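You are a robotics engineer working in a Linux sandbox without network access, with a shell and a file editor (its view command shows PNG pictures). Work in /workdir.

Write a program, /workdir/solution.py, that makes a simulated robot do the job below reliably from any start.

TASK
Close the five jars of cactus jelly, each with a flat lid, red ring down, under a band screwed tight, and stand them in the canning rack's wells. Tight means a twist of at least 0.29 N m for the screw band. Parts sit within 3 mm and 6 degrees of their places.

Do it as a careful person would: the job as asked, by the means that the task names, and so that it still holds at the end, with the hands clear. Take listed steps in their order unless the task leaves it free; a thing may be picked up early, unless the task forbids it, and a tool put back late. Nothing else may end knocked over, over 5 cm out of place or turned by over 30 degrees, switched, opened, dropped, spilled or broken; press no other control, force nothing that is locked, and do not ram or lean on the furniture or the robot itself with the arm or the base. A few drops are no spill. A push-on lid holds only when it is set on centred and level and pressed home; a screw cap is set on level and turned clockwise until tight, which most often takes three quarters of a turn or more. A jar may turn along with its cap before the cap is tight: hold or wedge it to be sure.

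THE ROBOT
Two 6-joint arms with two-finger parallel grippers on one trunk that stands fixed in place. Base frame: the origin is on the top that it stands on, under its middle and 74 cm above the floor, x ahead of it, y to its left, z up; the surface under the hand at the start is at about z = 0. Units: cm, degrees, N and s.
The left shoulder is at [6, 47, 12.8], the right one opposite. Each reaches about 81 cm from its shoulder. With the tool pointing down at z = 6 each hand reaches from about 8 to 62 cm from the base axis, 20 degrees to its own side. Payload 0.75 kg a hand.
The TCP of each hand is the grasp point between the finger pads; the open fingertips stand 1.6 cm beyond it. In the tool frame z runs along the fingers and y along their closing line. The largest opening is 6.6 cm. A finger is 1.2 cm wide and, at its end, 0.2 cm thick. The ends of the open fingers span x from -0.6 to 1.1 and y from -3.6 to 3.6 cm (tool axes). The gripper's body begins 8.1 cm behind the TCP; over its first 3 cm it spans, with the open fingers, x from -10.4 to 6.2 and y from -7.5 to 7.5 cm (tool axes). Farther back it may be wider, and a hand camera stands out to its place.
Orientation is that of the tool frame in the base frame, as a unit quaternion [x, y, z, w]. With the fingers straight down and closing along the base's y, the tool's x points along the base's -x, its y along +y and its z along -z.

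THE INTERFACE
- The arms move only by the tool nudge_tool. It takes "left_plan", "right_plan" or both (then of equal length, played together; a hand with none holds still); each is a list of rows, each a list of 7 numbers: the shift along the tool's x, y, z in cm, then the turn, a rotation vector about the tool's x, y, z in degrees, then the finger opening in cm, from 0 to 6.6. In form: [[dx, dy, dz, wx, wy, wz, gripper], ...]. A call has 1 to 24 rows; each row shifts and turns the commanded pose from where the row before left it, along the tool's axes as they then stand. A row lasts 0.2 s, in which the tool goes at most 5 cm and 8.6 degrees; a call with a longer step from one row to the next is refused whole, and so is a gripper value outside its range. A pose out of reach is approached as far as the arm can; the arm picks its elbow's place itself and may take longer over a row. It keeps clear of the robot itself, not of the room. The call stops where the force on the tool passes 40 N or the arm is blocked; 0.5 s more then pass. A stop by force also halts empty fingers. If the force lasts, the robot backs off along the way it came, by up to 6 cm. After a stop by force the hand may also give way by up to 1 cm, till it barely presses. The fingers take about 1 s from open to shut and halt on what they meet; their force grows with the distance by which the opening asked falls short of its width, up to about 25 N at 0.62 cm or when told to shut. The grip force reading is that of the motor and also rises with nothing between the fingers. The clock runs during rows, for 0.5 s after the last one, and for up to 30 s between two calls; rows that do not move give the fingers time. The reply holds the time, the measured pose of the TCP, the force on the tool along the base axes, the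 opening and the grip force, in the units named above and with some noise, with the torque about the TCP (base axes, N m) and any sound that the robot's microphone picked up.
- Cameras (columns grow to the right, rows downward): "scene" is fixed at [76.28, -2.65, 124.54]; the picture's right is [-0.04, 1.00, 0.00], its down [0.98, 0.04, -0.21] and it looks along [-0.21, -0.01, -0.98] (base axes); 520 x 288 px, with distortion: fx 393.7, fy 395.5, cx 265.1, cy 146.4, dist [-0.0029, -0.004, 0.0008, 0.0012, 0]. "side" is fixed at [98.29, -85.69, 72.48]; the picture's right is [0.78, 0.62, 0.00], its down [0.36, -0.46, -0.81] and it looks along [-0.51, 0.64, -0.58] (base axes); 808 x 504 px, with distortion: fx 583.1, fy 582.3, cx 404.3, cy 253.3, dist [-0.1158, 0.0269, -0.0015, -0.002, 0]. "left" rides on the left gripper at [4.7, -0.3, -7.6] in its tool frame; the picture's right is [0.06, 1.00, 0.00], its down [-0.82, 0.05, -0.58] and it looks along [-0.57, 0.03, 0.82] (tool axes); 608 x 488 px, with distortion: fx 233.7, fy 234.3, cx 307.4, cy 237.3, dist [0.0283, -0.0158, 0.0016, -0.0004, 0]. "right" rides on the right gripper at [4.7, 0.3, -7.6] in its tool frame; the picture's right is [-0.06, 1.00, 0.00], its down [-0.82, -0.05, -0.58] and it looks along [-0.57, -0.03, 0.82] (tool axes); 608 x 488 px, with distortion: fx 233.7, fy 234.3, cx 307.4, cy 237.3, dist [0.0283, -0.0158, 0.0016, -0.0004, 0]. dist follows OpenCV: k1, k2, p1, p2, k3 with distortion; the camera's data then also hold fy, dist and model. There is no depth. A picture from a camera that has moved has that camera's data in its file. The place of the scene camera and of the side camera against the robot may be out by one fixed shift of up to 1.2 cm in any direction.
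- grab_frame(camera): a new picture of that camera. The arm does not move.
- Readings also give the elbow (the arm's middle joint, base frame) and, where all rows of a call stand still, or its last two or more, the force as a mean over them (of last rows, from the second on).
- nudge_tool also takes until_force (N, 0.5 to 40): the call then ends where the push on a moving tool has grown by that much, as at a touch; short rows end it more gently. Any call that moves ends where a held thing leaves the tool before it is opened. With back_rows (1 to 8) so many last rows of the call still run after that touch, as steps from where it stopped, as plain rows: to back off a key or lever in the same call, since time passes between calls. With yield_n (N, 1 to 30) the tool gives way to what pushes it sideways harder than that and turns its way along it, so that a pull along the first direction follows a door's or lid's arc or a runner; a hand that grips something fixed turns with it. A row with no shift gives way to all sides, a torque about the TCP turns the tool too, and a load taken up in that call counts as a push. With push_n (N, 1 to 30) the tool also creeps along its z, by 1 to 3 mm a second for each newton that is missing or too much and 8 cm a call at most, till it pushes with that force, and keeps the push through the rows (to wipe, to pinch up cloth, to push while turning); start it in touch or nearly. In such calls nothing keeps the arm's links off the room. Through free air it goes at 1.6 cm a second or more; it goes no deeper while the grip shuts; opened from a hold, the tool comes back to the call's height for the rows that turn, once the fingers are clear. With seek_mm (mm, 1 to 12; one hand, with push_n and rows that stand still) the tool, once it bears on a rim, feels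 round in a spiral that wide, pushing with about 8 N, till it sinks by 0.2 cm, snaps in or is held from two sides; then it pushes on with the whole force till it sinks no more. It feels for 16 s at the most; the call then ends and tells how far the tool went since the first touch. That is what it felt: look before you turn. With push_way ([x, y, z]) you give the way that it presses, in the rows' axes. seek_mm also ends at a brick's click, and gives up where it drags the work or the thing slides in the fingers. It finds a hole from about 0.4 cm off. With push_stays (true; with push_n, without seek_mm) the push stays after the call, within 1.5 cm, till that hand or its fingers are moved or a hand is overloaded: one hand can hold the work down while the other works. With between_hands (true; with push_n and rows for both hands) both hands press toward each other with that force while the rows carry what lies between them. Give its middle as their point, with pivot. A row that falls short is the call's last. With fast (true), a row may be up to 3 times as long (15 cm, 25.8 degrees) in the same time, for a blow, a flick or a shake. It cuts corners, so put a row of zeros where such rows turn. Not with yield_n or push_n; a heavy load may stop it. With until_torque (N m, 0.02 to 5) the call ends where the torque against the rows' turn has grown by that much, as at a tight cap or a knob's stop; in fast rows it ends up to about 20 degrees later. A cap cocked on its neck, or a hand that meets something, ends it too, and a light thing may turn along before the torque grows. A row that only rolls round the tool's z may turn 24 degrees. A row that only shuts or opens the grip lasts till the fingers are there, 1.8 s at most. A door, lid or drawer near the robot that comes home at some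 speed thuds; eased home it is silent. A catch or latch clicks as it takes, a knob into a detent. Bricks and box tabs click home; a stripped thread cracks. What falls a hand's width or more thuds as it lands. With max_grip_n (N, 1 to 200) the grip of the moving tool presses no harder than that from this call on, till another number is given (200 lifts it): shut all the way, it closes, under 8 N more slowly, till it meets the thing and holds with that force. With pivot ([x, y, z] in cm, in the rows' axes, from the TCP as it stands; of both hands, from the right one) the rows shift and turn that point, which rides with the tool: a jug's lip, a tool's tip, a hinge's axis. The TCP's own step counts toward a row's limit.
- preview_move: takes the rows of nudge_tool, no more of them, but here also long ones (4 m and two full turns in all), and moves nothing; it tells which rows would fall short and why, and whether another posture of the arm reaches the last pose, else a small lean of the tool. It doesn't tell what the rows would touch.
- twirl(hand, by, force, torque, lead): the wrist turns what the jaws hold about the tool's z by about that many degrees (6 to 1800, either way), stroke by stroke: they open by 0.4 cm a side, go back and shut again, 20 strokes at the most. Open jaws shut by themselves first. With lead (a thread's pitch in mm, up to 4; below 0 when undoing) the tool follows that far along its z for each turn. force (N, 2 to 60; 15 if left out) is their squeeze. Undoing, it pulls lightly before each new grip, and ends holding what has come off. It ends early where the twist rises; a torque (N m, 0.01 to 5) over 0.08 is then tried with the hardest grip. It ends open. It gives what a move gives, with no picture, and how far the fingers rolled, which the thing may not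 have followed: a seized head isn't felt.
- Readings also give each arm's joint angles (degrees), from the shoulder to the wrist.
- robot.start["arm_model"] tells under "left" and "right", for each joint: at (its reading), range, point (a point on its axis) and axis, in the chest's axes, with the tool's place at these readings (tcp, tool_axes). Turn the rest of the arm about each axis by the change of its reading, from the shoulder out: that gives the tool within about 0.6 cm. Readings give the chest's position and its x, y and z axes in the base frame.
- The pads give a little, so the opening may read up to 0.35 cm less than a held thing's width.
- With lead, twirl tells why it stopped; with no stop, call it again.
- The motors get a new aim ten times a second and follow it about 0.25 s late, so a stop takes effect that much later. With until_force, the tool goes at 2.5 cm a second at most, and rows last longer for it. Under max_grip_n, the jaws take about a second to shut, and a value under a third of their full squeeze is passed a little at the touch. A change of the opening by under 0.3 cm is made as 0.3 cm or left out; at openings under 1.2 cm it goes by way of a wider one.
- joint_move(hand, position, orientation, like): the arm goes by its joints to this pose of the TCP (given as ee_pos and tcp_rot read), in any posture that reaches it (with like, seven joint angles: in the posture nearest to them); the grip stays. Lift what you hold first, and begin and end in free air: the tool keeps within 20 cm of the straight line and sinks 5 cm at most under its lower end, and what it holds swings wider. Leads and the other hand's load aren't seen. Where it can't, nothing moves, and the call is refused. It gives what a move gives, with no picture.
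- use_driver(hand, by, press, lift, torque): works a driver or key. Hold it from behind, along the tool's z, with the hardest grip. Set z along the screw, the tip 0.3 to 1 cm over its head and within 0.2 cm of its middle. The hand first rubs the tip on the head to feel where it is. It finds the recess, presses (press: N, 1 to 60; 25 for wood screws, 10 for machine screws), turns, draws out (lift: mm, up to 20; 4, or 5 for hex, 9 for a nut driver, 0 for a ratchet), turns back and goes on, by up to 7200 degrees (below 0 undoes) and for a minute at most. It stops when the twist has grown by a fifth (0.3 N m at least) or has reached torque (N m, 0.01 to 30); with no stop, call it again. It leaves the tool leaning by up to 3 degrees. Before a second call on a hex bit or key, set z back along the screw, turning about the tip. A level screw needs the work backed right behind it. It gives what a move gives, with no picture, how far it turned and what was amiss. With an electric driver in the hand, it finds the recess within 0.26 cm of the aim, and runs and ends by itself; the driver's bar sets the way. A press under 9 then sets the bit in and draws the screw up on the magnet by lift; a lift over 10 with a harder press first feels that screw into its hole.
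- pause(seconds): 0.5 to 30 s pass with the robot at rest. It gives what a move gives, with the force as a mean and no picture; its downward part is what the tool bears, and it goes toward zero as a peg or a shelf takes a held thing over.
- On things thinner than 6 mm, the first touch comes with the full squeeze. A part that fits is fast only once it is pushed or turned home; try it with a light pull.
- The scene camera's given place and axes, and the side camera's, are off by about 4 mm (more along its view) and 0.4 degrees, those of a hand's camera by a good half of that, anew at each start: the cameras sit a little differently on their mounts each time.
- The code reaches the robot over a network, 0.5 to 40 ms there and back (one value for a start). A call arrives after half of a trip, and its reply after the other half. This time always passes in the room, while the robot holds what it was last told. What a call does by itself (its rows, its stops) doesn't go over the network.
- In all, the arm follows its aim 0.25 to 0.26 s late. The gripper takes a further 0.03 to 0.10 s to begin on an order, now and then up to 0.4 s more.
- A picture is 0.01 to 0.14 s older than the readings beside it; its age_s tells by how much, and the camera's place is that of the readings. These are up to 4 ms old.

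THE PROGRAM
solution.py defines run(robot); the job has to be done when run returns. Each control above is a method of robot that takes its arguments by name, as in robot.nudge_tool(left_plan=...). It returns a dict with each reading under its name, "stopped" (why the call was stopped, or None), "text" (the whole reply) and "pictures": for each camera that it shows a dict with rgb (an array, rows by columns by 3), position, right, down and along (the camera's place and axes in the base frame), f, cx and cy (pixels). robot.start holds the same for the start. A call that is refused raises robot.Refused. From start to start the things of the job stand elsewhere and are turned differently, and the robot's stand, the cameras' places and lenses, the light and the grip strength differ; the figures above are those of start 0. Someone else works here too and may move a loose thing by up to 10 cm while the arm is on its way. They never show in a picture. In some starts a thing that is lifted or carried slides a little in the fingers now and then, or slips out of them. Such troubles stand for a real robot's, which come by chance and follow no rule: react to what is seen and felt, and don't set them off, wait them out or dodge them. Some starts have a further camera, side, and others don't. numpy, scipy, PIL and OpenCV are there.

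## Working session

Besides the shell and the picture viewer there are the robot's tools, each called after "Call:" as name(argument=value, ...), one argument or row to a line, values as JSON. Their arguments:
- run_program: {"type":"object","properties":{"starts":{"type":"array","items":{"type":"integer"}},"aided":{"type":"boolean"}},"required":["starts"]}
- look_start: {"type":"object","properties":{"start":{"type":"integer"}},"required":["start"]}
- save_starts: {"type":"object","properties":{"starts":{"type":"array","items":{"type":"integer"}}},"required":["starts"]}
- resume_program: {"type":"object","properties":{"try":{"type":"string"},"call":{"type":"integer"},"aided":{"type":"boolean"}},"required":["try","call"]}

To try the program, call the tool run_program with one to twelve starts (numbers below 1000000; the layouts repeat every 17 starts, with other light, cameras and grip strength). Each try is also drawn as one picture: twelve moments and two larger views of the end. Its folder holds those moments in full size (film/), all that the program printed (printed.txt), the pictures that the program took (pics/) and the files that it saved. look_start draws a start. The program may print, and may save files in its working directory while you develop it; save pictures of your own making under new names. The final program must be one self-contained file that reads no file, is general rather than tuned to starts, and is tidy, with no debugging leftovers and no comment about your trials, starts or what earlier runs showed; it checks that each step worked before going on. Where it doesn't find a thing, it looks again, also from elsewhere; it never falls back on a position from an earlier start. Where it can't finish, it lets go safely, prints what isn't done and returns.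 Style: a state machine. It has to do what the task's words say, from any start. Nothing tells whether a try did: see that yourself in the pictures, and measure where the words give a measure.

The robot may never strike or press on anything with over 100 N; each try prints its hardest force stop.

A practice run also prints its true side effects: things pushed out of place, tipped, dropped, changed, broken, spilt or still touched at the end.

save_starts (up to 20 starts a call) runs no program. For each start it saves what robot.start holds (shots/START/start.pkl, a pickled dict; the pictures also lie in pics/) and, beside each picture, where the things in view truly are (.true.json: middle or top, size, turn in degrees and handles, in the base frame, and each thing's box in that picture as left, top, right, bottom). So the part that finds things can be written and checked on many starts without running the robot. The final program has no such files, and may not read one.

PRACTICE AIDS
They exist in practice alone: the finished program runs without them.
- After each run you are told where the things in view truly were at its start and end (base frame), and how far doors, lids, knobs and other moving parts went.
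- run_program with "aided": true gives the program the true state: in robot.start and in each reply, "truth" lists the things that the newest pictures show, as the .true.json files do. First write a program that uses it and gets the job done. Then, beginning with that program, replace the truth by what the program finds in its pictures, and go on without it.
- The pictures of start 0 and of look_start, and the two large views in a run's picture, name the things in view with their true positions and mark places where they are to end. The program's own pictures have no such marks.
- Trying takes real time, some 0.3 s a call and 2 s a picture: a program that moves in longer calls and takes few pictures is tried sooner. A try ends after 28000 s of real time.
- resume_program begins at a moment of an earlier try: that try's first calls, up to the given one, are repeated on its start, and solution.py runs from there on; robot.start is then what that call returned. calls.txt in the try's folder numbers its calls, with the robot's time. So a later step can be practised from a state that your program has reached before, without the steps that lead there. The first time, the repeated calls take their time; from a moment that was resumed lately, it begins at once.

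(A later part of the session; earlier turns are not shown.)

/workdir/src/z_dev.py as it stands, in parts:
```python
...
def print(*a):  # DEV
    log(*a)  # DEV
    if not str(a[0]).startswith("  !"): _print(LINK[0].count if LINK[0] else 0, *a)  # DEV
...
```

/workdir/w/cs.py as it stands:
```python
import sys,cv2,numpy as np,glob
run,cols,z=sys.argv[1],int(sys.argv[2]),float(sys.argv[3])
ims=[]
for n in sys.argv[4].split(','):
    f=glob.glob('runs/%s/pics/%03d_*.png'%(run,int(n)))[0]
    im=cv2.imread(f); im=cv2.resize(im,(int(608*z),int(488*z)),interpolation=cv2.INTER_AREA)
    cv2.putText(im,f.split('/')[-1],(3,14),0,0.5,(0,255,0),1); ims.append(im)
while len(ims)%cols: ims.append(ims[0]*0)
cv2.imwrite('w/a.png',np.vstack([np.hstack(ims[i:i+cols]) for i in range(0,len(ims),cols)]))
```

```bash
cd /workdir; cat src/c_arm.py
```

```text
# ---------------------------------------------------------------- the arms

OPEN = 6.6
JOINTS = [0, 1, 3, 4, 5, 6]
BACKLASH = np.array([0.25, 0.2, 0.56, 0.1, 0.16, 0.33])
SOFTNESS = np.array([0.23, 0.23, 0.25, 0.0, 0.0, 0.0])  # degrees per N m
# How far off the readings may be: joint zeros (degrees), the arm's foot, the tool's place (cm) and its turn.
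ERROR_SPREAD = np.array([1.5, 0.6, 0.6, 3.0, 3.0, 3.0, 1.0, 0.4, 0.5, 0.3, 0.3, 0.3, 0.4, 0.4, 0.4])


# The hand's bulk in the tool frame: rail, mount, camera and wrist, and one finger counted from its pad.
PALM = np.vstack([box((-2.5, 2.5), (-7.5, 7.5), (-8.1, -11.1)), box((-10.4, -6.0), (-2.2, 2.2), (-8.0, -12.0)),
                  box((3.2, 6.2), (-1.8, 1.8), (-7.6, -11.0)), box((-2.5, 2.5), (-2.5, 2.5), (-11.1, -22.5))])
FINGER = np.vstack([box((-2.0, 2.35), (0.75, 4.3), (-5.6, -8.0)), *(
    np.linspace(tip, root, 8) for tip, root in (([TIP_BACK, TIP_THICK, TIP_Z], [2.3, 3.3, -5.4]), ([TIP_BACK, 0, TIP_Z], [2.3, 0.7, -5.4]),
                                               ([TIP_FRONT, 0, TIP_Z], [-2.3, 0.6, -4.4]), ([TIP_FRONT, TIP_THICK, TIP_Z], [-2.3, 2.6, -5.4])))])
# The links' undersides, from their joints: toward the next joint, along the joint's axis, and up.
UPPER_ARM = np.vstack([box((12.0, 30.0), (-2.2, 2.2), (-1.4, -1.4), 1.2), box((28.3, 28.3), (-4.7, 4.7), (-7.6, -1.4), 1.2)]) @ turn(EY, 11.3)
FOREARM = np.vstack([box((0.0, 6.0), (-5.1, 5.1), (-1.7, -1.7), 1.5), box((7.5, 30.0), (-2.4, 2.4), (-2.2, -2.2), 1.6)])
BERTH, LOW_BERTH = 2.0, 1.4  # the room that the arms like to keep round them, and what will do to keep a jar low
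LEAST_BEND = 32.0  # a straighter elbow is hard to steer


class Link:
    """The robot and its newest readings."""

    def __init__(self, robot):
        self.robot, self.reading = robot, robot.start
        self.count = 0  # DEV
        self.truth = robot.start.get("truth")  # DEV

    def call(self, name, **arguments):
        self.count += 1  # DEV
        try:
            reply = getattr(self.robot, name)(**arguments)
        except self.robot.Refused as refusal:
            raise Trouble(f"the robot refused a call ({refusal})") from refusal
        if "left_ee_pos" in reply:
            self.reading = reply
        self.truth = reply.get("truth") or self.truth  # DEV
        return reply


class Linkage:
    """An arm's kinematics, and the errors of its readings as far as its camera has shown them."""

    def __init__(self, start, hand):
        model, chest, origin = start["arm_model"][hand], np.array(start["chest axes"]).T, start["chest position"]
        self.zero, self.limits = np.array(model["at"])[JOINTS], np.array(model["range"])[JOINTS]
        self.points = np.array(model["point"])[JOINTS] @ chest.T + origin
        self.axes = unit(np.array(model["axis"])[JOINTS] @ chest.T)
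        u, _, v = np.linalg.svd(chest @ np.array(model["tool_axes"]).T)
        self.tool = chest @ model["tcp"] + origin, u @ v
        self.error = np.zeros(len(ERROR_SPREAD))
        self.sightings = []

    def chain(self, q):
        """The tool's pose as it is read at these angles, and each joint's place and axis."""
        rotation, shift, points, axes = np.eye(3), np.zeros(3), [], []
        for point, axis, angle in zip(self.points, self.axes, q - self.zero):
            points.append(rotation @ point + shift)
            axes.append(rotation @ axis)
            joint = turn(axis, angle)
            rotation, shift = rotation @ joint, shift + rotation @ (point - joint @ point)
        return rotation @ self.tool[0] + shift, rotation @ self.tool[1], np.array(points), np.array(axes)

    def true_chain(self, q):
        p, r, points, axes = self.chain(q + self.error[:6])
        foot, shift, twist = self.error[6:].reshape(3, 3)
        return p + foot + r @ shift, r @ to_matrix(twist), points + foot, axes

    @staticmethod
    def jacobian(point, points, axes):
        return np.vstack([cross(axes, point - points).T * RADIAN, axes.T])

    def angles(self, reading, hand):
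        """The joint angles, refined by the finer readings of the tool and the elbow."""
        rough = np.array(reading[hand + "_joint angles"])[JOINTS]
        p, r, points, axes = self.chain(rough)
        elbow = self.jacobian(points[2], points, axes)[:3] * [1, 1, 0, 0, 0, 0]
        seen = Rotation.from_quat(reading[hand + "_tcp_rot"]).as_matrix()
        misfit = np.r_[reading[hand + "_ee_pos"] - p, to_vector(seen @ r.T), reading[hand + "_elbow"] - points[2]]
        weight = 1 / np.repeat([0.01, 0.04, 0.015, 0.04, 0.04], 3)
        rows = np.vstack([self.jacobian(p, points, axes), elbow, np.eye(6)]) * weight[:, None]
        return rough + np.linalg.lstsq(rows, np.r_[misfit, np.zeros(6)] * weight, rcond=None)[0]

    def solve(self, p, r, q, point=np.zeros(3)):
        """Angles near q for a true pose, and the miss. Where wrist or elbow get straight, it turns round the tool's point."""
        q, goal = np.array(q, float), p + r @ point
        weight = np.array([120, 120, 120, 5, 5, 0.5])
        for _ in range(40):
            at, axes_now, points, axes = self.true_chain(q)
            at = at + axes_now @ point
            misfit = np.r_[goal - at, to_vector(r @ axes_now.T)]
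            calm = np.eye(6)[3] * max(np.cos(q[4] * RADIAN), 0) ** 16 / 6
            bend = np.eye(6)[2] * 4.0 * (q[2] < LEAST_BEND)
            rows = np.vstack([self.jacobian(at, points, axes) * weight[:, None], calm, bend, 0.02 * np.eye(6)])
            step = np.linalg.lstsq(rows, np.r_[misfit * weight, -calm @ q, bend @ (LEAST_BEND - q), np.zeros(6)], rcond=None)[0]
            q = np.clip(q + step / max(1, np.abs(step).max() / 15), *(self.limits + [3, -3]).T)
            if np.abs(step).max() < 0.005:
                break
        return q, size(misfit * [1, 1, 1, 0.1, 0.1, 0.02])

    def calibrate(self):
        """Finds the errors under which all sightings of each part agree, with level tops at their places as far as known."""
        known = dict(sighting[1:3] for sighting in self.sightings)
        keys, count, places = list(known), len(self.error), {}
        expected, spread = np.concatenate(list(known.values())), np.tile([0.5, 0.5, 0.1], len(keys))
        given = ~np.isnan(expected)
        for slack in (10.0, 4.0, 2.0, 2.0, 2.0):
            chains = {q: self.true_chain(np.array(q)) for q in {sighting[0] for sighting in self.sightings}}
            basis, rows, misfits = np.eye(count + 3 * len(keys)), [], []
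            for q, key, _, eye, centre, normal in self.sightings:
                p, r, points, axes = chains[q]
                at, up, sight, column = p + r @ centre, r @ normal, r @ (centre - eye), count + 3 * keys.index(key)
                row, weight = np.zeros((5, len(basis))), np.eye(5) / 0.05
                row[:3, :count] = np.c_[self.jacobian(at, points, axes)[:3], np.eye(3), r, cross(r.T, at - p).T * RADIAN]
                row[3:, :count] = np.c_[cross(axes, up).T, np.zeros((3, 6)), cross(r.T, up).T][:2] * RADIAN
                row[:3, column:column + 3] = -np.eye(3)
                far = max(size(sight), 15)
                weight[:3, :3] = np.vstack([spokes(unit(sight), 4)[:2] / (0.0025 * far), unit(sight) / (0.0007 * far ** 2)])
                rows.append(weight @ row)
                misfits.append(weight @ np.r_[places.setdefault(key, at) - at, -up[:2]])
            rows = np.vstack([*rows, (basis[count:] / spread[:, None])[given]])
            misfits = np.concatenate([*misfits, ((expected - np.concatenate([places[key] for key in keys])) / spread)[given]])
            weighted, prior = rows.T / (1 + (misfits / slack) ** 2), basis[:count] / ERROR_SPREAD[:, None]
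            step = np.linalg.solve(weighted @ rows + prior.T @ prior, weighted @ misfits - prior.T @ (self.error / ERROR_SPREAD))
            self.error = self.error + step[:count]
            places = {key: places[key] + shift for key, shift in zip(keys, step[count:].reshape(-1, 3))}
        self.fitness = np.median(np.abs(misfits[:5 * len(self.sightings)].reshape(-1, 5)), 0)  # DEV
        return places


class Arm:
    """Moves one hand by true poses, making up for the joints' friction, and takes its pictures."""
    slipped = False  # DEV

    def __init__(self, link, hand, room):
        self.link, self.hand, self.room, self.model = link, hand, room, Linkage(link.robot.start, hand)
        self.shoulder, self.opening, self.load, self.held = self.model.points[1], OPEN, 0.0, None
        self.known, self.camera_errors = (None, None), []
        self.astray = self.slipped = False
        self.restart()

    def read(self, name):
        return np.array(self.link.reading[f"{self.hand}_{name}"])

    @property
    def q(self):
        if self.known[0] is not self.link.reading:
            self.known = self.link.reading, self.model.angles(self.link.reading, self.hand)
        return self.known[1]

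    @property
    def pose(self):
        return self.model.true_chain(self.q)[:2]

    @property
    def width(self):
        return float(self.read("gripper_width"))

    @property
    def carried(self):
        return self.held.moved(*self.pose)

    @property
    def gripping(self):
        return not self.slipped and self.width > max(self.opening + 0.08, 0.3)

    def touches(self, part):
        """Whether both fingers bear on a part that is given in the tool frame."""
        face = np.vstack([np.linspace([x, 0, TIP_Z], [1.9 * x - 0.5, 0.16, 0], 4) for x in (TIP_FRONT, 0.4, TIP_BACK)])
        return all(-1.3 < part.distance((face + EY * self.width / 2) * [1, side, 1]).min() < 0.35 for side in (1, -1))

    def hold(self, part, load=0.0):
        p, r = self.pose
        self.held, self.load, self.slipped = part.moved(-r.T @ p, r.T), load, False

    @contextmanager
    def unladen(self, opening=None):
        """For plans that are to leave what is held out of account, or need another opening."""
        before = self.held, self.opening
        self.held, self.opening = None, self.opening if opening is None else opening
        try:
            yield
        finally:
            self.held, self.opening = before

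    def restart(self):
        """After a stop the robot's command is where the tool stands."""
        self.command, self.bias, self.aim, self.anchor = self.model.chain(self.q)[:2], np.zeros(6), self.pose, PAD

    def facing(self, p):
        return bearing(np.asarray(p) - self.shoulder)

    def play(self, rows, **options):
        for first in range(0, len(rows), 24):
            plan = [[float(v) for v in row] for row in rows[first:first + 24]]
            reply = self.link.call("nudge_tool", **{self.hand + "_plan": plan}, **options)
            self.astray = self.astray or any("out of reach" in name for name in reply)
            if any("out of reach" in name for name in reply): print("  !", self.link.count, [v for k, v in reply.items() if "reach" in k])  # DEV
            if reply["stopped"]: print("  ! stop", self.link.count, [l for l in reply["text"].split("\n") if l.startswith(self.hand + "_") and l[len(self.hand) + 1] in "ecg" or ":" not in l[:22]], len(plan))  # DEV
            if reply["stopped"]:
                self.slipped = self.slipped or "left the tool" in reply["stopped"]
                self.restart()
                raise Trouble(reply["stopped"].split(";")[0])

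    def send(self, commands):
        """Commands one set of joint angles after the other."""
        rows = []
        for command in commands:
            (p0, r0), (p, r) = self.command, self.model.chain(command)[:2]
            spin = to_vector(r0.T @ r)
            n = int(max(1, np.ceil(size(p - p0) / 4.9), np.ceil(size(spin) / 8.5)))
            rows += [[*((r0 @ to_matrix(spin * i / n)).T @ (p - p0) / n), *(spin / n), self.opening] for i in range(n)]
            self.command = p, r
        self.play(rows)

    def lead(self, q, way, push=0.0):
        """How far the joints' command has to be ahead for them to move this way and push down with this force."""
        p, r, points, axes = self.model.chain(q)
        levers = [self.model.jacobian(at, points, axes)[2] / RADIAN / 100 for at in (p, points[2], points[4], p - 10 * r[:, 2])]
        torque = levers[0] * (self.load - push)
        burden = np.eye(6)[1] * (sum(levers[1:]) + 0.12 * torque)
        sag = 1.25 * burden + 0.9 * np.eye(6)[1] + SOFTNESS * torque * [1, 0.35, 1, 1, 1, 1]
        return self.bias + sag + way * (BACKLASH + 0.5 * np.abs(burden))

    def track(self, path, learn=True):
        """Follows joint angles; each joint is led by its backlash, in the way that it is moving."""
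        path = np.vstack([self.q, path])
        ways = np.clip(np.diff(path, axis=0) * (len(path) - 1) / 0.06, -1, 1)
        commands = [q + self.lead(q, way) for q, way in zip(path, np.vstack([ways[0], ways]))]
        self.send(commands[int(len(ways) == 1):])
        if learn:
            miss = path[-1] - self.q
            self.bias = np.clip(self.bias + (abs(ways[-1]) > 0.9) * np.where(abs(miss) > 0.25, 0.8, 0.5) * miss, -2.5, 2.5)

    def line(self, q, point, at, r, step, spin_step=6.0):
        """The postures that take a point of the tool from where it is in a posture straight to a place."""
        p0, r0 = self.model.true_chain(q)[:2]
        spin, first, path = to_vector(r0.T @ r), p0 + r0 @ point, []
        n = int(max(1, np.ceil(size(at - first) / step), np.ceil(size(spin) / spin_step)))
        for share in np.arange(1, n + 1) / n:
            axes = r0 @ to_matrix(spin * share)
            q, miss = self.model.solve(first + share * (at - first) - axes @ point, axes, q, point)
            if miss > (1.2 if share == 1 else 2.0):
                raise Trouble(f"the {self.hand} hand does not reach {at.round()}")
            path.append(q)
        return path

    def put(self, point, at, r=None, step=2.0, spin_step=6.0, exact=None, learn=True):
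        """Takes a point of the tool straight to a place, and to within exact cm if that is given."""
        r = self.aim[1] if r is None else r
        self.track(self.line(self.q, point, at, r, step, spin_step), learn)
        self.aim, self.anchor = (at - r @ point, r), point
        if exact:
            self.settle(point, exact)

    def room_along(self, point, poses, spare):
        """The least room and ease on straight lines from here through these places and attitudes."""
        path = [self.q]
        try:
            for at, r in poses:
                path += self.line(path[-1], point, at, r, 2.5, 8.0)
        except Trouble:
            return -np.inf
        return min(min(self.room_at(q, spare), self.ease(q)) for q in path[1:])

    def shift(self, by, **options):
        self.put(self.anchor, self.aim[0] + self.aim[1] @ self.anchor + by, **options)

    def settle(self, point, exact):
        """Trims the pose with as few joints as will do, since each joint that moves lands a little off."""
        weight, before = 1 / np.repeat([0.03, 0.4], 3), np.inf
        for _ in range(5):
            p, r, points, axes = self.model.true_chain(self.q)
            goal_p, goal_r = self.model.true_chain(self.model.solve(*self.aim, self.q, point)[0])[:2]
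            misfit = np.r_[goal_p + goal_r @ point - p - r @ point, to_vector(goal_r @ r.T)]
            if size(misfit[:3]) < exact and size(misfit[3:]) < 1 or size(misfit[:3]) > max(0.3, 0.85 * before):
                return
            before, choices = size(misfit[:3]), []
            for base, shoulder, elbow, roll in itertools.product((0, 1), repeat=4):
                rows = self.model.jacobian(p + r @ point, points, axes) * weight[:, None] * [base, shoulder, elbow, 1, 1, roll]
                step = np.linalg.solve(rows.T @ rows + 0.3 * np.eye(6), rows.T @ (misfit * weight))
                cost = size(rows @ step - misfit * weight) ** 2 + size(0.08 * rows) ** 2 + 0.3 * step @ step
                choices.append((cost, step))
            self.track([self.q + min(choices, key=lambda choice: choice[0])[1]])

    def posture(self, point, at, r, near=None):
        """Joint angles, with elbow and wrist both bent, that put a point of the tool at a place; None if there are none."""
        if near is None:
            base = self.model.zero[0] + self.model.axes[0, 2] * (self.facing(at) - self.facing(self.model.tool[0]))
            near = [base, 10, 80, 0, max(90 - angle_between(r[:, 2], -UP), 45), 0]
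        q, miss = self.model.solve(at - r @ point, r, near, point)
        return q if miss < 0.25 and q[4] > 8 else None

    @staticmethod
    def ease(q):
        """How far a posture is from a straight elbow, a straight wrist and the end of the roll, on the scale of room."""
        return min(0.1 * (q[2] - 28), 0.13 * (q[4] - 6), 0.1 * (169 - abs(q[5])))

    def bulk(self, q):
        """Points that fill the arm's links, the hand and what it holds."""
        p, r, points, axes = self.model.true_chain(q)
        finger, elbow = FINGER + [0, self.opening / 2, 0], points[2] + (self.shoulder - points[1]) / 2
        tool = np.vstack([PALM, finger, finger * [1, -1, 1], *([self.held.outline()] if self.held else [])])
        links = [start + shape @ np.array([unit(end - start), axes[1], cross(unit(end - start), axes[1])])
                 for start, end, shape in ((self.shoulder, elbow, UPPER_ARM), (elbow, points[4], FOREARM))]
        return np.vstack([p + tool @ r.T, *links])

    def room_at(self, q, spare=()):
        if q is None:
            return -np.inf
        points, mount = self.bulk(q), Part("arm's foot", self.shoulder + 4 * UP)
        return min(self.room.distance(points, spare), mount.distance(points[:len(PALM)]).min())

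    def raised(self, q, level):
        """The posture lifted till the hand is above a level, and drawn in as far as keeps the elbow bent and off the card."""
        (p, r), rise = self.model.true_chain(q)[:2], level - self.bulk(q)[:-len(UPPER_ARM) - len(FOREARM), 2].min()
        wanted, options = min(self.room.card_distance(self.bulk(q)) - 0.1, BERTH), [(-np.inf, q)]
        for pull in (0.0, 0.3, 0.6, 1.0) if rise > 0 else ():
            lifted = self.posture(np.zeros(3), p + rise * (UP - pull * heading(self.facing(p))), r, q)
            if lifted is not None:
                options.append((min(self.room.card_distance(self.bulk(lifted)), wanted) + min(self.ease(lifted) - 1, 0), lifted))
                if options[-1][0] == wanted:
                    break
        return max(options, key=lambda option: option[0])[1]

    def stages(self, q0, q1, step):
        """Into how many steps of this length the move between two postures falls."""
        (p0, r0), (p1, r1) = self.model.true_chain(q0)[:2], self.model.true_chain(q1)[:2]
        spin = max(size(to_vector(r0.T @ r1)), np.abs(q1 - q0).max())
        return int(np.ceil(max(size(p1 - p0) / step, spin / (1.8 * step))))

    def between(self, a, b):
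        return np.linspace(a, b, self.stages(a, b, 2.5) + 1)

    def detour(self, start, goal, spare):
        """A level way round what stands between two postures, nearer to the shoulder or farther out; None if there is none."""
        least, ways = min(LOW_BERTH, self.room_at(start, spare), self.room_at(goal, spare)) - 0.05, [(0.0, [start])]
        for q in np.linspace(start, goal, int(self.stages(start, goal, 9.0)) + 2)[1:]:
            (p, r), reached = self.model.true_chain(q)[:2], []
            stops = [goal] if np.allclose(q, goal) else [
                self.posture(PAD, p + r @ PAD - pull * heading(self.facing(p)), turn(UP, off) @ r, q)
                for pull, off in itertools.product(range(-9, 25, 3), (0, 22, -22))]
            for stop in stops:
                if stop is not None and self.ease(stop) > 0.3 and self.room_at(stop, spare) > least:
                    options = sorted(((cost + size(stop - way[-1]) ** 2, way) for cost, way in ways), key=lambda option: option[0])
                    free = ((cost, [*way, stop]) for cost, way in options[:6]
                            if all(self.room_at(on, spare) > least for on in self.between(way[-1], stop)[1:-1]))
                    reached += itertools.islice(free, 1)
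            ways = reached
            if not ways:
                return None
        return ways[0][1]

    def route(self, start, goal, spare):
        """The lowest way between two postures that has room, as the postures at its corners. Glass goes round rather than over."""
        routes = []
        for level, around in [(0.0, False), (4.0, False), (6.2, False), *[(6.2, True)] * bool(self.load),
                              *((level, False) for level in (9.0, 12.2, 13.2, 17.0, 22.0, 29.0))]:
            ends = [self.raised(start, level), self.raised(goal, level)]
            corners = [start, *(around and self.detour(*ends, spare) or ends), goal]
            gaps = np.array([self.room_at(q, spare) for a, b in zip(corners, corners[1:]) for q in self.between(a, b)])
            steps = 0.3 * np.arange(len(gaps)) - 0.3
            wanted = np.minimum(LOW_BERTH - 0.1 if self.load else BERTH, np.minimum(gaps[0] + steps, gaps[-1] + steps[::-1]) - 0.1 * around)
            routes.append((np.min(gaps - wanted), corners))
            if routes[-1][0] >= 0:
                break
        spare_room, corners = max(routes, key=lambda route: route[0])
        if self.load: log("route", level, around, len(corners), "%.2f" % spare_room)  # DEV
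        if spare_room < 0: print("  ! tight route", self.hand, round(spare_room, 2))  # DEV
        if spare_room < -BERTH:
            raise NoWay(f"there is no free way for the {self.hand} arm")
        return corners

    def travel(self, point, at, r, spare=(), exact=None):
        """Takes a point of the tool to a place, round what is in the way, starting and stopping gently."""
        goal = self.posture(point, at, r)
        if goal is None:
            raise Trouble(f"the {self.hand} hand does not reach {at.round()}")
        if self.astray:
            self.astray = False
            self.link.call("joint_move", hand=self.hand, position=self.read("ee_pos").tolist(),
                           orientation=self.read("tcp_rot").tolist(), like=self.read("joint angles").tolist())
            self.restart()
        corners = self.route(self.q, goal, spare)
        for a, b in zip(corners, corners[1:]):
            count = self.stages(a, b, 2.0 if self.load else 3.5)
            stops = np.linspace(a, b, int(np.ceil(count / 19)) + 1)
            for first, last in zip(stops, stops[1:]):
                speeds = np.r_[0.3, 0.7, np.ones(int(np.ceil(count / (len(stops) - 1))) - 1), 0.6, 0.25]
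                self.track(first + np.outer(np.cumsum(speeds) / speeds.sum(), last - first))
        self.aim, self.anchor = (at - r @ point, r), point
        if exact:
            self.settle(point, exact)

    def try_view(self, place, distance, pitch, roll=0.0, yaw=0.0, study_fingers=False):
        """A picture of a place from this distance; the hand leans and turns otherwise where it must."""
        aside = np.copysign(0.5 * distance + 1.5, -self.held.centre[1] - 1) if self.held else 0.0
        point = np.array([4.7 - 0.14 * distance, aside, 0.99 * distance - 7.6])
        for off, more in itertools.product((0, 20, -20), (0, 7, 14, -7, 21, 28, -14, 35, 42, -21)):
            r = attitude(self.facing(place) + yaw + off, pitch + more, roll)
            if self.room_at(self.posture(point, place, r)) > 0.5 * BERTH:
                with suppress(NoWay):
                    self.travel(point, place, r)
                    shot = self.look(study_fingers)
                    if self.held:
                        shot.hide(self.carried.outline(), 4)
                    return shot

    def view(self, place, *pose, **options):
        shot = self.try_view(place, *pose, **options)
        if not shot:
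            raise Trouble(f"the {self.hand} camera gets no view of {place.round()}")
        return shot

    def park(self):
        """Draws the hand back above the arm's own side of the top."""
        at = at_height(self.shoulder, 24.0) + 30.0 * EX
        if size(self.pose[0] - at) > 5:
            self.travel(PAD, at, attitude(0.0, 15.0))

    def fingers(self, *openings, force=200.0):
        self.opening = openings[-1]
        self.play([[0, 0, 0, 0, 0, 0, opening] for opening in openings], max_grip_n=force)
        return self.width

    def open(self):
        """The gripper leaves out small changes, so from a light grip it opens by way of a narrower aim."""
        for detour, force in (([], 200.0), ([OPEN - 0.5], 4.0), ([OPEN - 0.5], 200.0)):
            if self.opening < OPEN or self.width < OPEN - 0.06 or self.read("finger_force") > 2.5:
                self.fingers(*detour, OPEN, force=force)

    def let_go(self, opening=OPEN):
        self.held, self.load = None, 0.0
        if opening < OPEN:
            self.fingers(opening)
        else:
            self.open()

    def withdraw(self):
        """Lifts the hand off whatever it was at."""
        p, r = self.aim = self.pose
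        if not self.held:
            self.let_go(OPEN if self.opening > 3 else 2.6)
        if p[2] < 15 or self.room_at(self.q) < 1:
            ways = [[(p + r @ WAIST + 4.5 * UP, turn(r[:, 1], -more) @ r)] for more in (0, 5, 10)]
            way = max(ways, key=lambda way: min(self.room_along(WAIST, way, [self.room.rack, *self.room.parts]), 0.8))
            with suppress(Trouble):
                self.put(WAIST, *way[0], step=0.7, learn=False)

    def release(self):
        """The last resort: what is held is lowered till it touches, and let go."""
        with suppress(Trouble):
            if self.held:
                down = 2.0 * self.pose[1][2]
                self.play([[*-down, 0, 0, 0, self.opening]] * int(self.pose[0][2] / 2), until_force=15.0)
        with suppress(Trouble):
            self.let_go(OPEN if self.opening > 3 else 2.6)
            self.play([[0, 0, -2.0, 0, 0, 0, self.opening]] * 3)

    def look(self, study_fingers=False):
        """A picture of the hand camera, placed in the true frame."""
        shot = Shot(self.link.call("grab_frame", camera=self.hand)["pictures"][self.hand])
        p, r = self.model.chain(self.q)[:2]
        shot.move(-r.T @ p, r.T)
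        shot.q = self.q
        if study_fingers:
            self.camera_errors.append(camera_error(shot, *finger_edges(self.width), (14, 9, 5, 3, 2)))
        best = sorted(self.camera_errors, key=lambda error: -error[2])[:5]
        shot.origin = shot.origin + (np.median([error[0] for error in best], 0) if best else 0)
        shot.hide_fingers(np.zeros(3), np.eye(3), self.width)
        shot.tool = np.zeros(3), np.eye(3)
        self.place(shot)
        keep(self, shot)  # DEV
        return shot

    def place(self, shot):
        """Puts a shot where the newest calibration has it."""
        (p0, r0), (p, r) = shot.tool, self.model.true_chain(shot.q)[:2]
        shot.move(p - r @ r0.T @ p0, r @ r0.T)
        shot.tool = p, r

    def note(self, shot, key, place, seen):
        p, r = shot.tool
        self.model.sightings.append((tuple(shot.q), key, place, (shot.origin - p) @ r, (seen.centre - p) @ r, seen.normal @ r))
```

```bash
cd /workdir; ls runs/126_start272/pics | grep png | awk -F_ '$1>=579 && $1<720' | paste -sd' '; python w/cs.py 126_start272 3 0.8 583,587,589,$(ls runs/126_start272/pics | grep png | awk -F_ '$1>=590 && $1<720{print $1}' | head -6 | paste -sd,); ls runs/126_start272/film
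```

```text
579_left.png 581_left.png 583_left.png 587_left.png 589_left.png 607_left.png 609_left.png 622_scene.png 624_left.png 627_left.png 636_scene.png 638_left.png 641_left.png 651_scene.png 653_left.png 656_left.png 666_scene.png 668_left.png 671_left.png 684_scene.png 686_left.png 688_scene.png 690_left.png 693_left.png 704_scene.png 706_left.png 709_left.png 719_scene.png
00_0s.png
01_52s.png
02_136s.png
03_217s.png
04_337s.png
05_519s.png
06_795s.png
07_946s.png
08_1087s.png
09_1262s.png
10_1507s.png
11_1643s.png
```

View /workdir/w/a.png

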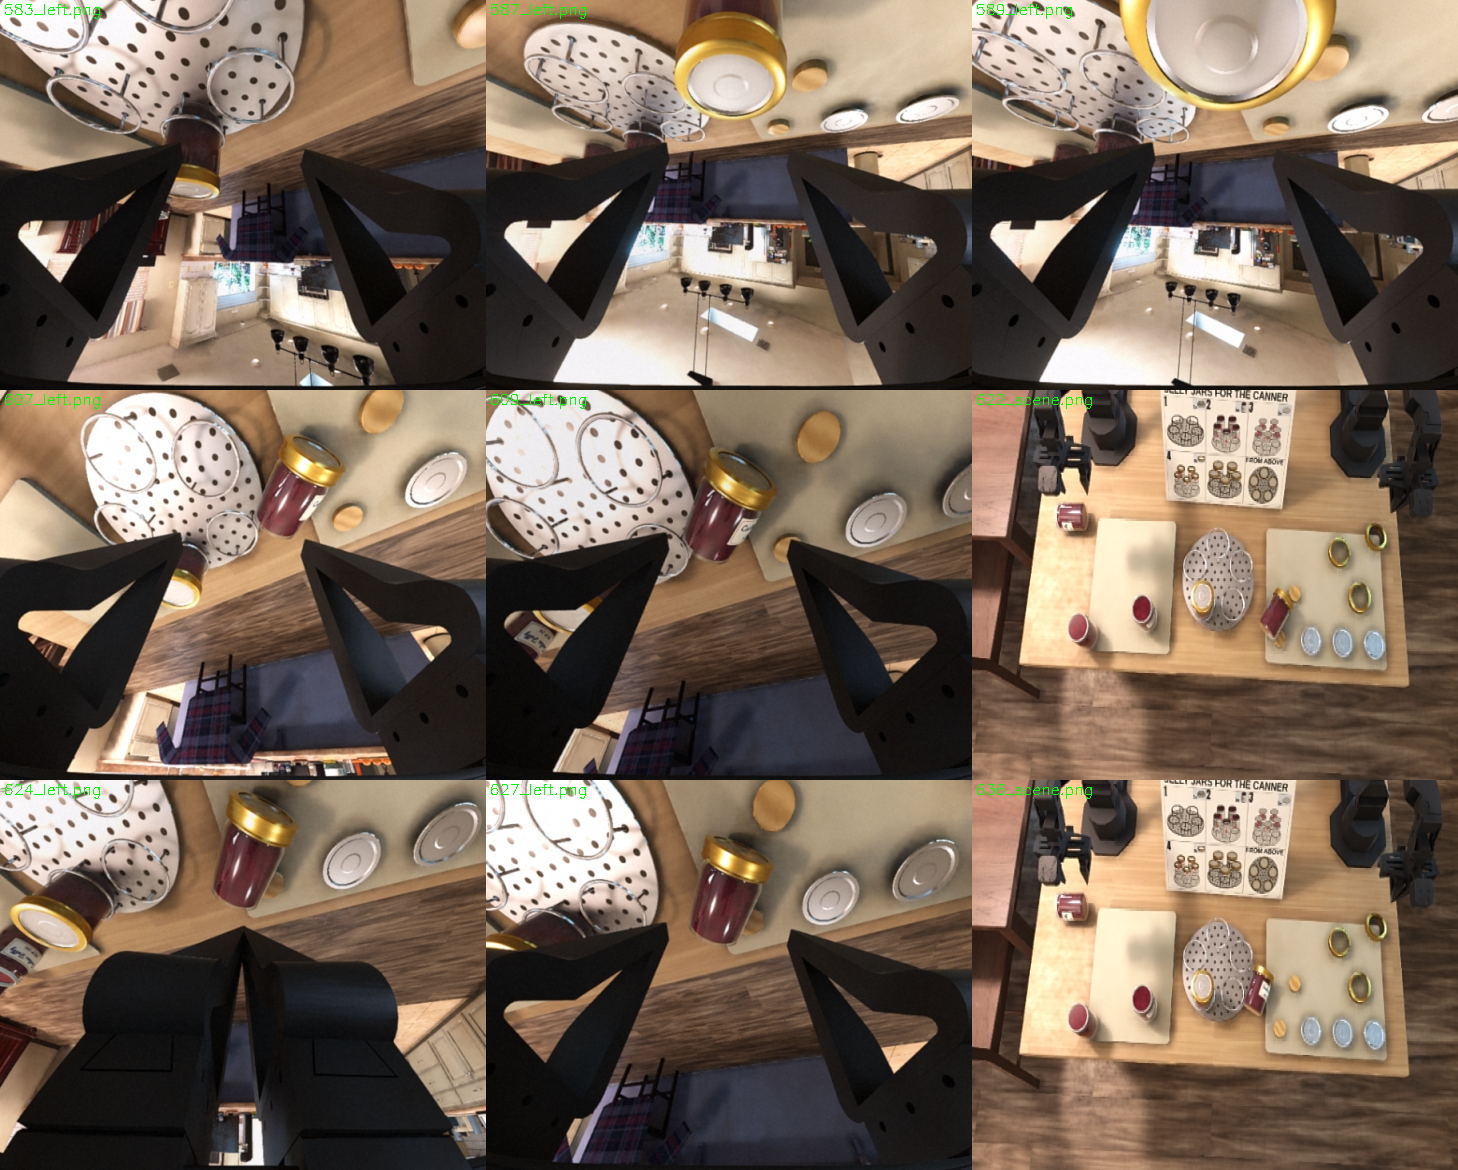

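```bash
cd /workdir; cat > w/lookonly.py <<'E'
def run(robot):
    r = robot.start
    print({k: v for k, v in r.items() if k.startswith(("left_", "right_")) or k in ("t", "stopped")})
    for cam in ("left", "right", "scene", "side"):
        try:
            q = robot.grab_frame(camera=cam)
        except Exception as e:
            print(cam, e); continue
        if cam != "right":
            for t in q.get("truth") or []:
                if t["centre"][2] > 5 or "rack" in t["name"]: print(cam, {k: v for k, v in t.items() if k in ("name", "centre", "tilt", "yaw")})
E
cp w/lookonly.py solution.py; sed -n 534,556p runs/126_start272/calls.txt
```

```text
534 826.5 s nudge_tool
535 827.2 s nudge_tool
536 828.0 s nudge_tool
537 828.0 s grab_frame
538 829.8 s nudge_tool
539 829.9 s grab_frame
540 831.6 s nudge_tool
541 832.3 s nudge_tool
542 834.7 s nudge_tool
543 836.8 s nudge_tool
544 837.8 s nudge_tool
545 840.1 s nudge_tool
546 843.5 s nudge_tool
547 846.9 s nudge_tool
548 848.6 s nudge_tool
549 849.4 s nudge_tool
550 853.1 s nudge_tool
551 855.5 s nudge_tool
552 859.3 s nudge_tool
553 860.2 s nudge_tool
554 862.4 s nudge_tool
555 865.8 s nudge_tool
556 865.8 s grab_frame
```

Call:
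resume_program(
  try="126_start272",
  call=551,
  aided=true,
)

```text
start 272: the program ran to its end; ended at 856 s after 4 calls; force stops 0; side effects: cj band0 is still touched; picture: runs/127_start272/film.png
truly, at the start (base frame, cm): canning rack middle [45.5, -4.0, 1.9], turned 92.0 degrees; jelly jar middle [60.8, -47.2, 5.8], turned -63.0 degrees; flat lid middle [59.2, 17.0, 2.4], turned 89.0 degrees; jelly jar middle [55.9, -27.6, 5.8], turned 163.0 degrees; flat lid middle [59.3, 27.4, 2.4], turned 89.0 degrees; jelly jar middle [45.8, -31.3, 5.8], turned 0.0 degrees; flat lid middle [59.4, 37.8, 2.4], turned 89.0 degrees; jelly jar middle [32.1, -56.2, 3.4], turned 2.0 degrees; flat lid middle [59.5, 48.2, 2.4], turned 89.0 degrees; jelly jar middle [35.0, -34.8, 5.8], turned -8.0 degrees; flat lid middle [48.2, 22.3, 2.4], turned 89.0 degrees; screw band middle [37.2, 17.2, 1.8], turned 89.0 degrees; screw band middle [35.6, 28.2, 1.8], turned -80.0 degrees; screw band middle [37.4, 38.0, 1.8], turned 89.0 degrees; screw band middle [32.9, 51.1, 1.5], turned 91.0 degrees; screw band middle [48.5, 44.2, 1.8], turned 45.0 degrees
truly, at the end (base frame, cm): canning rack middle [45.5, -4.0, 1.9], turned 92.0 degrees; jelly jar middle [60.8, -47.2, 5.8], turned -63.0 degrees; flat lid middle [52.6, 0.7, 15.8], turned 40.0 degrees; jelly jar middle [55.9, -27.6, 5.8], turned 163.0 degrees; flat lid middle [59.3, 27.4, 2.4], turned 89.0 degrees; jelly jar middle [53.2, 0.5, 11.0], turned 38.0 degrees; flat lid middle [59.4, 37.8, 2.4], turned 89.0 degrees; jelly jar middle [32.1, -56.2, 3.4], turned 2.0 degrees; flat lid middle [59.5, 48.2, 2.4], turned 89.0 degrees; jelly jar middle [52.5, -8.6, 5.6], turned -2.0 degrees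; flat lid middle [52.4, -8.7, 10.4], turned 8.0 degrees; screw band middle [52.7, 0.6, 15.3], turned -43.0 degrees; screw band middle [52.5, -8.6, 10.0], turned 107.0 degrees; screw band middle [37.4, 38.0, 1.8], turned 89.0 degrees; screw band middle [32.9, 51.1, 1.5], turned 91.0 degrees; screw band middle [48.5, 44.2, 1.8], turned 45.0 degrees
9, 25.09], 'right_tcp_rot': [-0.016, 0.991, 0.029, 0.126], 'right_contact_force': [0.0, -0.1, 0.7], 'right_ft_torque': [-0.02, -0.01, -0.04], 'right_gripper_width': 6.59, 'right_finger_force': 0.2, 'right_joint angles': [-1.3, -21.2, 0.0, 108.4, 4.0, 78.5, -3.5], 'right_elbow': [0.71, -46.9, 42.91]}
left {'name': 'canning rack', 'centre': [45.5, -4.0, 1.9], 'yaw': 92.0, 'tilt': 0}
left {'name': 'jelly jar', 'centre': [60.8, -47.2, 5.8], 'yaw': -63.0, 'tilt': 0}
left {'name': 'flat lid', 'centre': [52.6, 0.7, 15.8], 'yaw': 40.0, 'tilt': 7}
left {'name': 'jelly jar', 'centre': [55.9, -27.6, 5.8], 'yaw': 163.0, 'tilt': 0}
left {'name': 'jelly jar', 'centre': [53.2, 0.5, 11.0], 'yaw': 38.0, 'tilt': 7}
left {'name': 'jelly jar', 'centre': [52.5, -8.6, 5.6], 'yaw': -2.0, 'tilt': 0}
left {'name': 'flat lid', 'centre': [52.4, -8.7, 10.4], 'yaw': 8.0, 'tilt': 0}
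left {'name': 'screw band', 'centre': [52.7, 0.6, 15.3], 'yaw': -43.0, 'tilt': 7}
left {'name': 'screw band', 'centre': [52.5, -8.6, 10.0], 'yaw': 107.0, 'tilt': 0}
scene {'name': 'canning rack', 'centre': [45.5, -4.0, 1.9], 'yaw': 92.0, 'tilt': 0}
scene {'name': 'jelly jar', 'centre': [60.8, -47.2, 5.8], 'yaw': -63.0, 'tilt': 0}
scene {'name': 'flat lid', 'centre': [52.6, 0.7, 15.8], 'yaw': 40.0, 'tilt': 7}
scene {'name': 'jelly jar', 'centre': [55.9, -27.6, 5.8], 'yaw': 163.0, 'tilt': 0}
scene {'name': 'jelly jar', 'centre': [53.2, 0.5, 11.0], 'yaw': 38.0, 'tilt': 7}
scene {'name': 'jelly jar', 'centre': [52.5, -8.6, 5.6], 'yaw': -2.0, 'tilt': 0}
scene {'name': 'flat lid', 'centre': [52.4, -8.7, 10.4], 'yaw': 8.0, 'tilt': 0}
scene {'name': 'screw band', 'centre': [52.7, 0.6, 15.3], 'yaw': -43.0, 'tilt': 7}
scene {'name': 'screw band', 'centre': [52.5, -8.6, 10.0], 'yaw': 107.0, 'tilt': 0}
side {'name': 'canning rack', 'centre': [45.5, -4.0, 1.9], 'yaw': 92.0, 'tilt': 0}
side {'name': 'jelly jar', 'centre': [60.8, -47.2, 5.8], 'yaw': -63.0, 'tilt': 0}
side {'name': 'flat lid', 'centre': [52.6, 0.7, 15.8], 'yaw': 40.0, 'tilt': 7}
side {'name': 'jelly jar', 'centre': [55.9, -27.6, 5.8], 'yaw': 163.0, 'tilt': 0}
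side {'name': 'jelly jar', 'centre': [53.2, 0.5, 11.0], 'yaw': 38.0, 'tilt': 7}
side {'name': 'jelly jar', 'centre': [52.5, -8.6, 5.6], 'yaw': -2.0, 'tilt': 0}
side {'name': 'flat lid', 'centre': [52.4, -8.7, 10.4], 'yaw': 8.0, 'tilt': 0}
side {'name': 'screw band', 'centre': [52.7, 0.6, 15.3], 'yaw': -43.0, 'tilt': 7}
side {'name': 'screw band', 'centre': [52.5, -8.6, 10.0], 'yaw': 107.0, 'tilt': 0}
```

```bash
cd /workdir; cp w/clean_126.py solution.py; cmp solution.py runs/126_start272/solution.py && echo "same as tested"; head -c 900 runs/127_start272/printed.txt; echo; ls runs/127_start272/pics; python w/cs.py 127_start272 2 1.1 $(ls runs/127_start272/pics | grep png | tail -4 | awk -F_ '{print $1}' | paste -sd,)
```

```text
same as tested
{'stopped': None, 't': 855.5, 'left_ee_pos': [55.69, -0.53, 16.37], 'left_tcp_rot': [0.181, 0.902, -0.101, 0.377], 'left_contact_force': [-12.5, 13.6, -7.6], 'left_ft_torque': [-0.17, -0.23, 0.01], 'left_gripper_width': 6.11, 'left_finger_force': 32.9, 'left_joint angles': [48.1, 44.2, 0.0, 45.6, -20.8, 48.3, 33.3], 'left_elbow': [22.79, 28.2, 30.12], 'right_ee_pos': [35.6, -46.29, 25.09], 'right_tcp_rot': [-0.016, 0.991, 0.029, 0.126], 'right_contact_force': [0.0, -0.1, 0.7], 'right_ft_torque': [-0.02, -0.01, -0.04], 'right_gripper_width': 6.59, 'right_finger_force': 0.2, 'right_joint angles': [-1.3, -21.2, 0.0, 108.4, 4.0, 78.5, -3.5], 'right_elbow': [0.71, -46.9, 42.91]}
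left {'name': 'canning rack', 'centre': [45.5, -4.0, 1.9], 'yaw': 92.0, 'tilt': 0}
left {'name': 'jelly jar', 'centre': [60.8, -47.2, 5.8], 'yaw': -63.0, 'tilt': 0}
left {'name': 'flat lid', 'centre': [52.6, 0.7, 15.8
604_left.json
604_left.png
605_right.json
605_right.png
606_scene.json
606_scene.png
607_side.json
607_side.png
```

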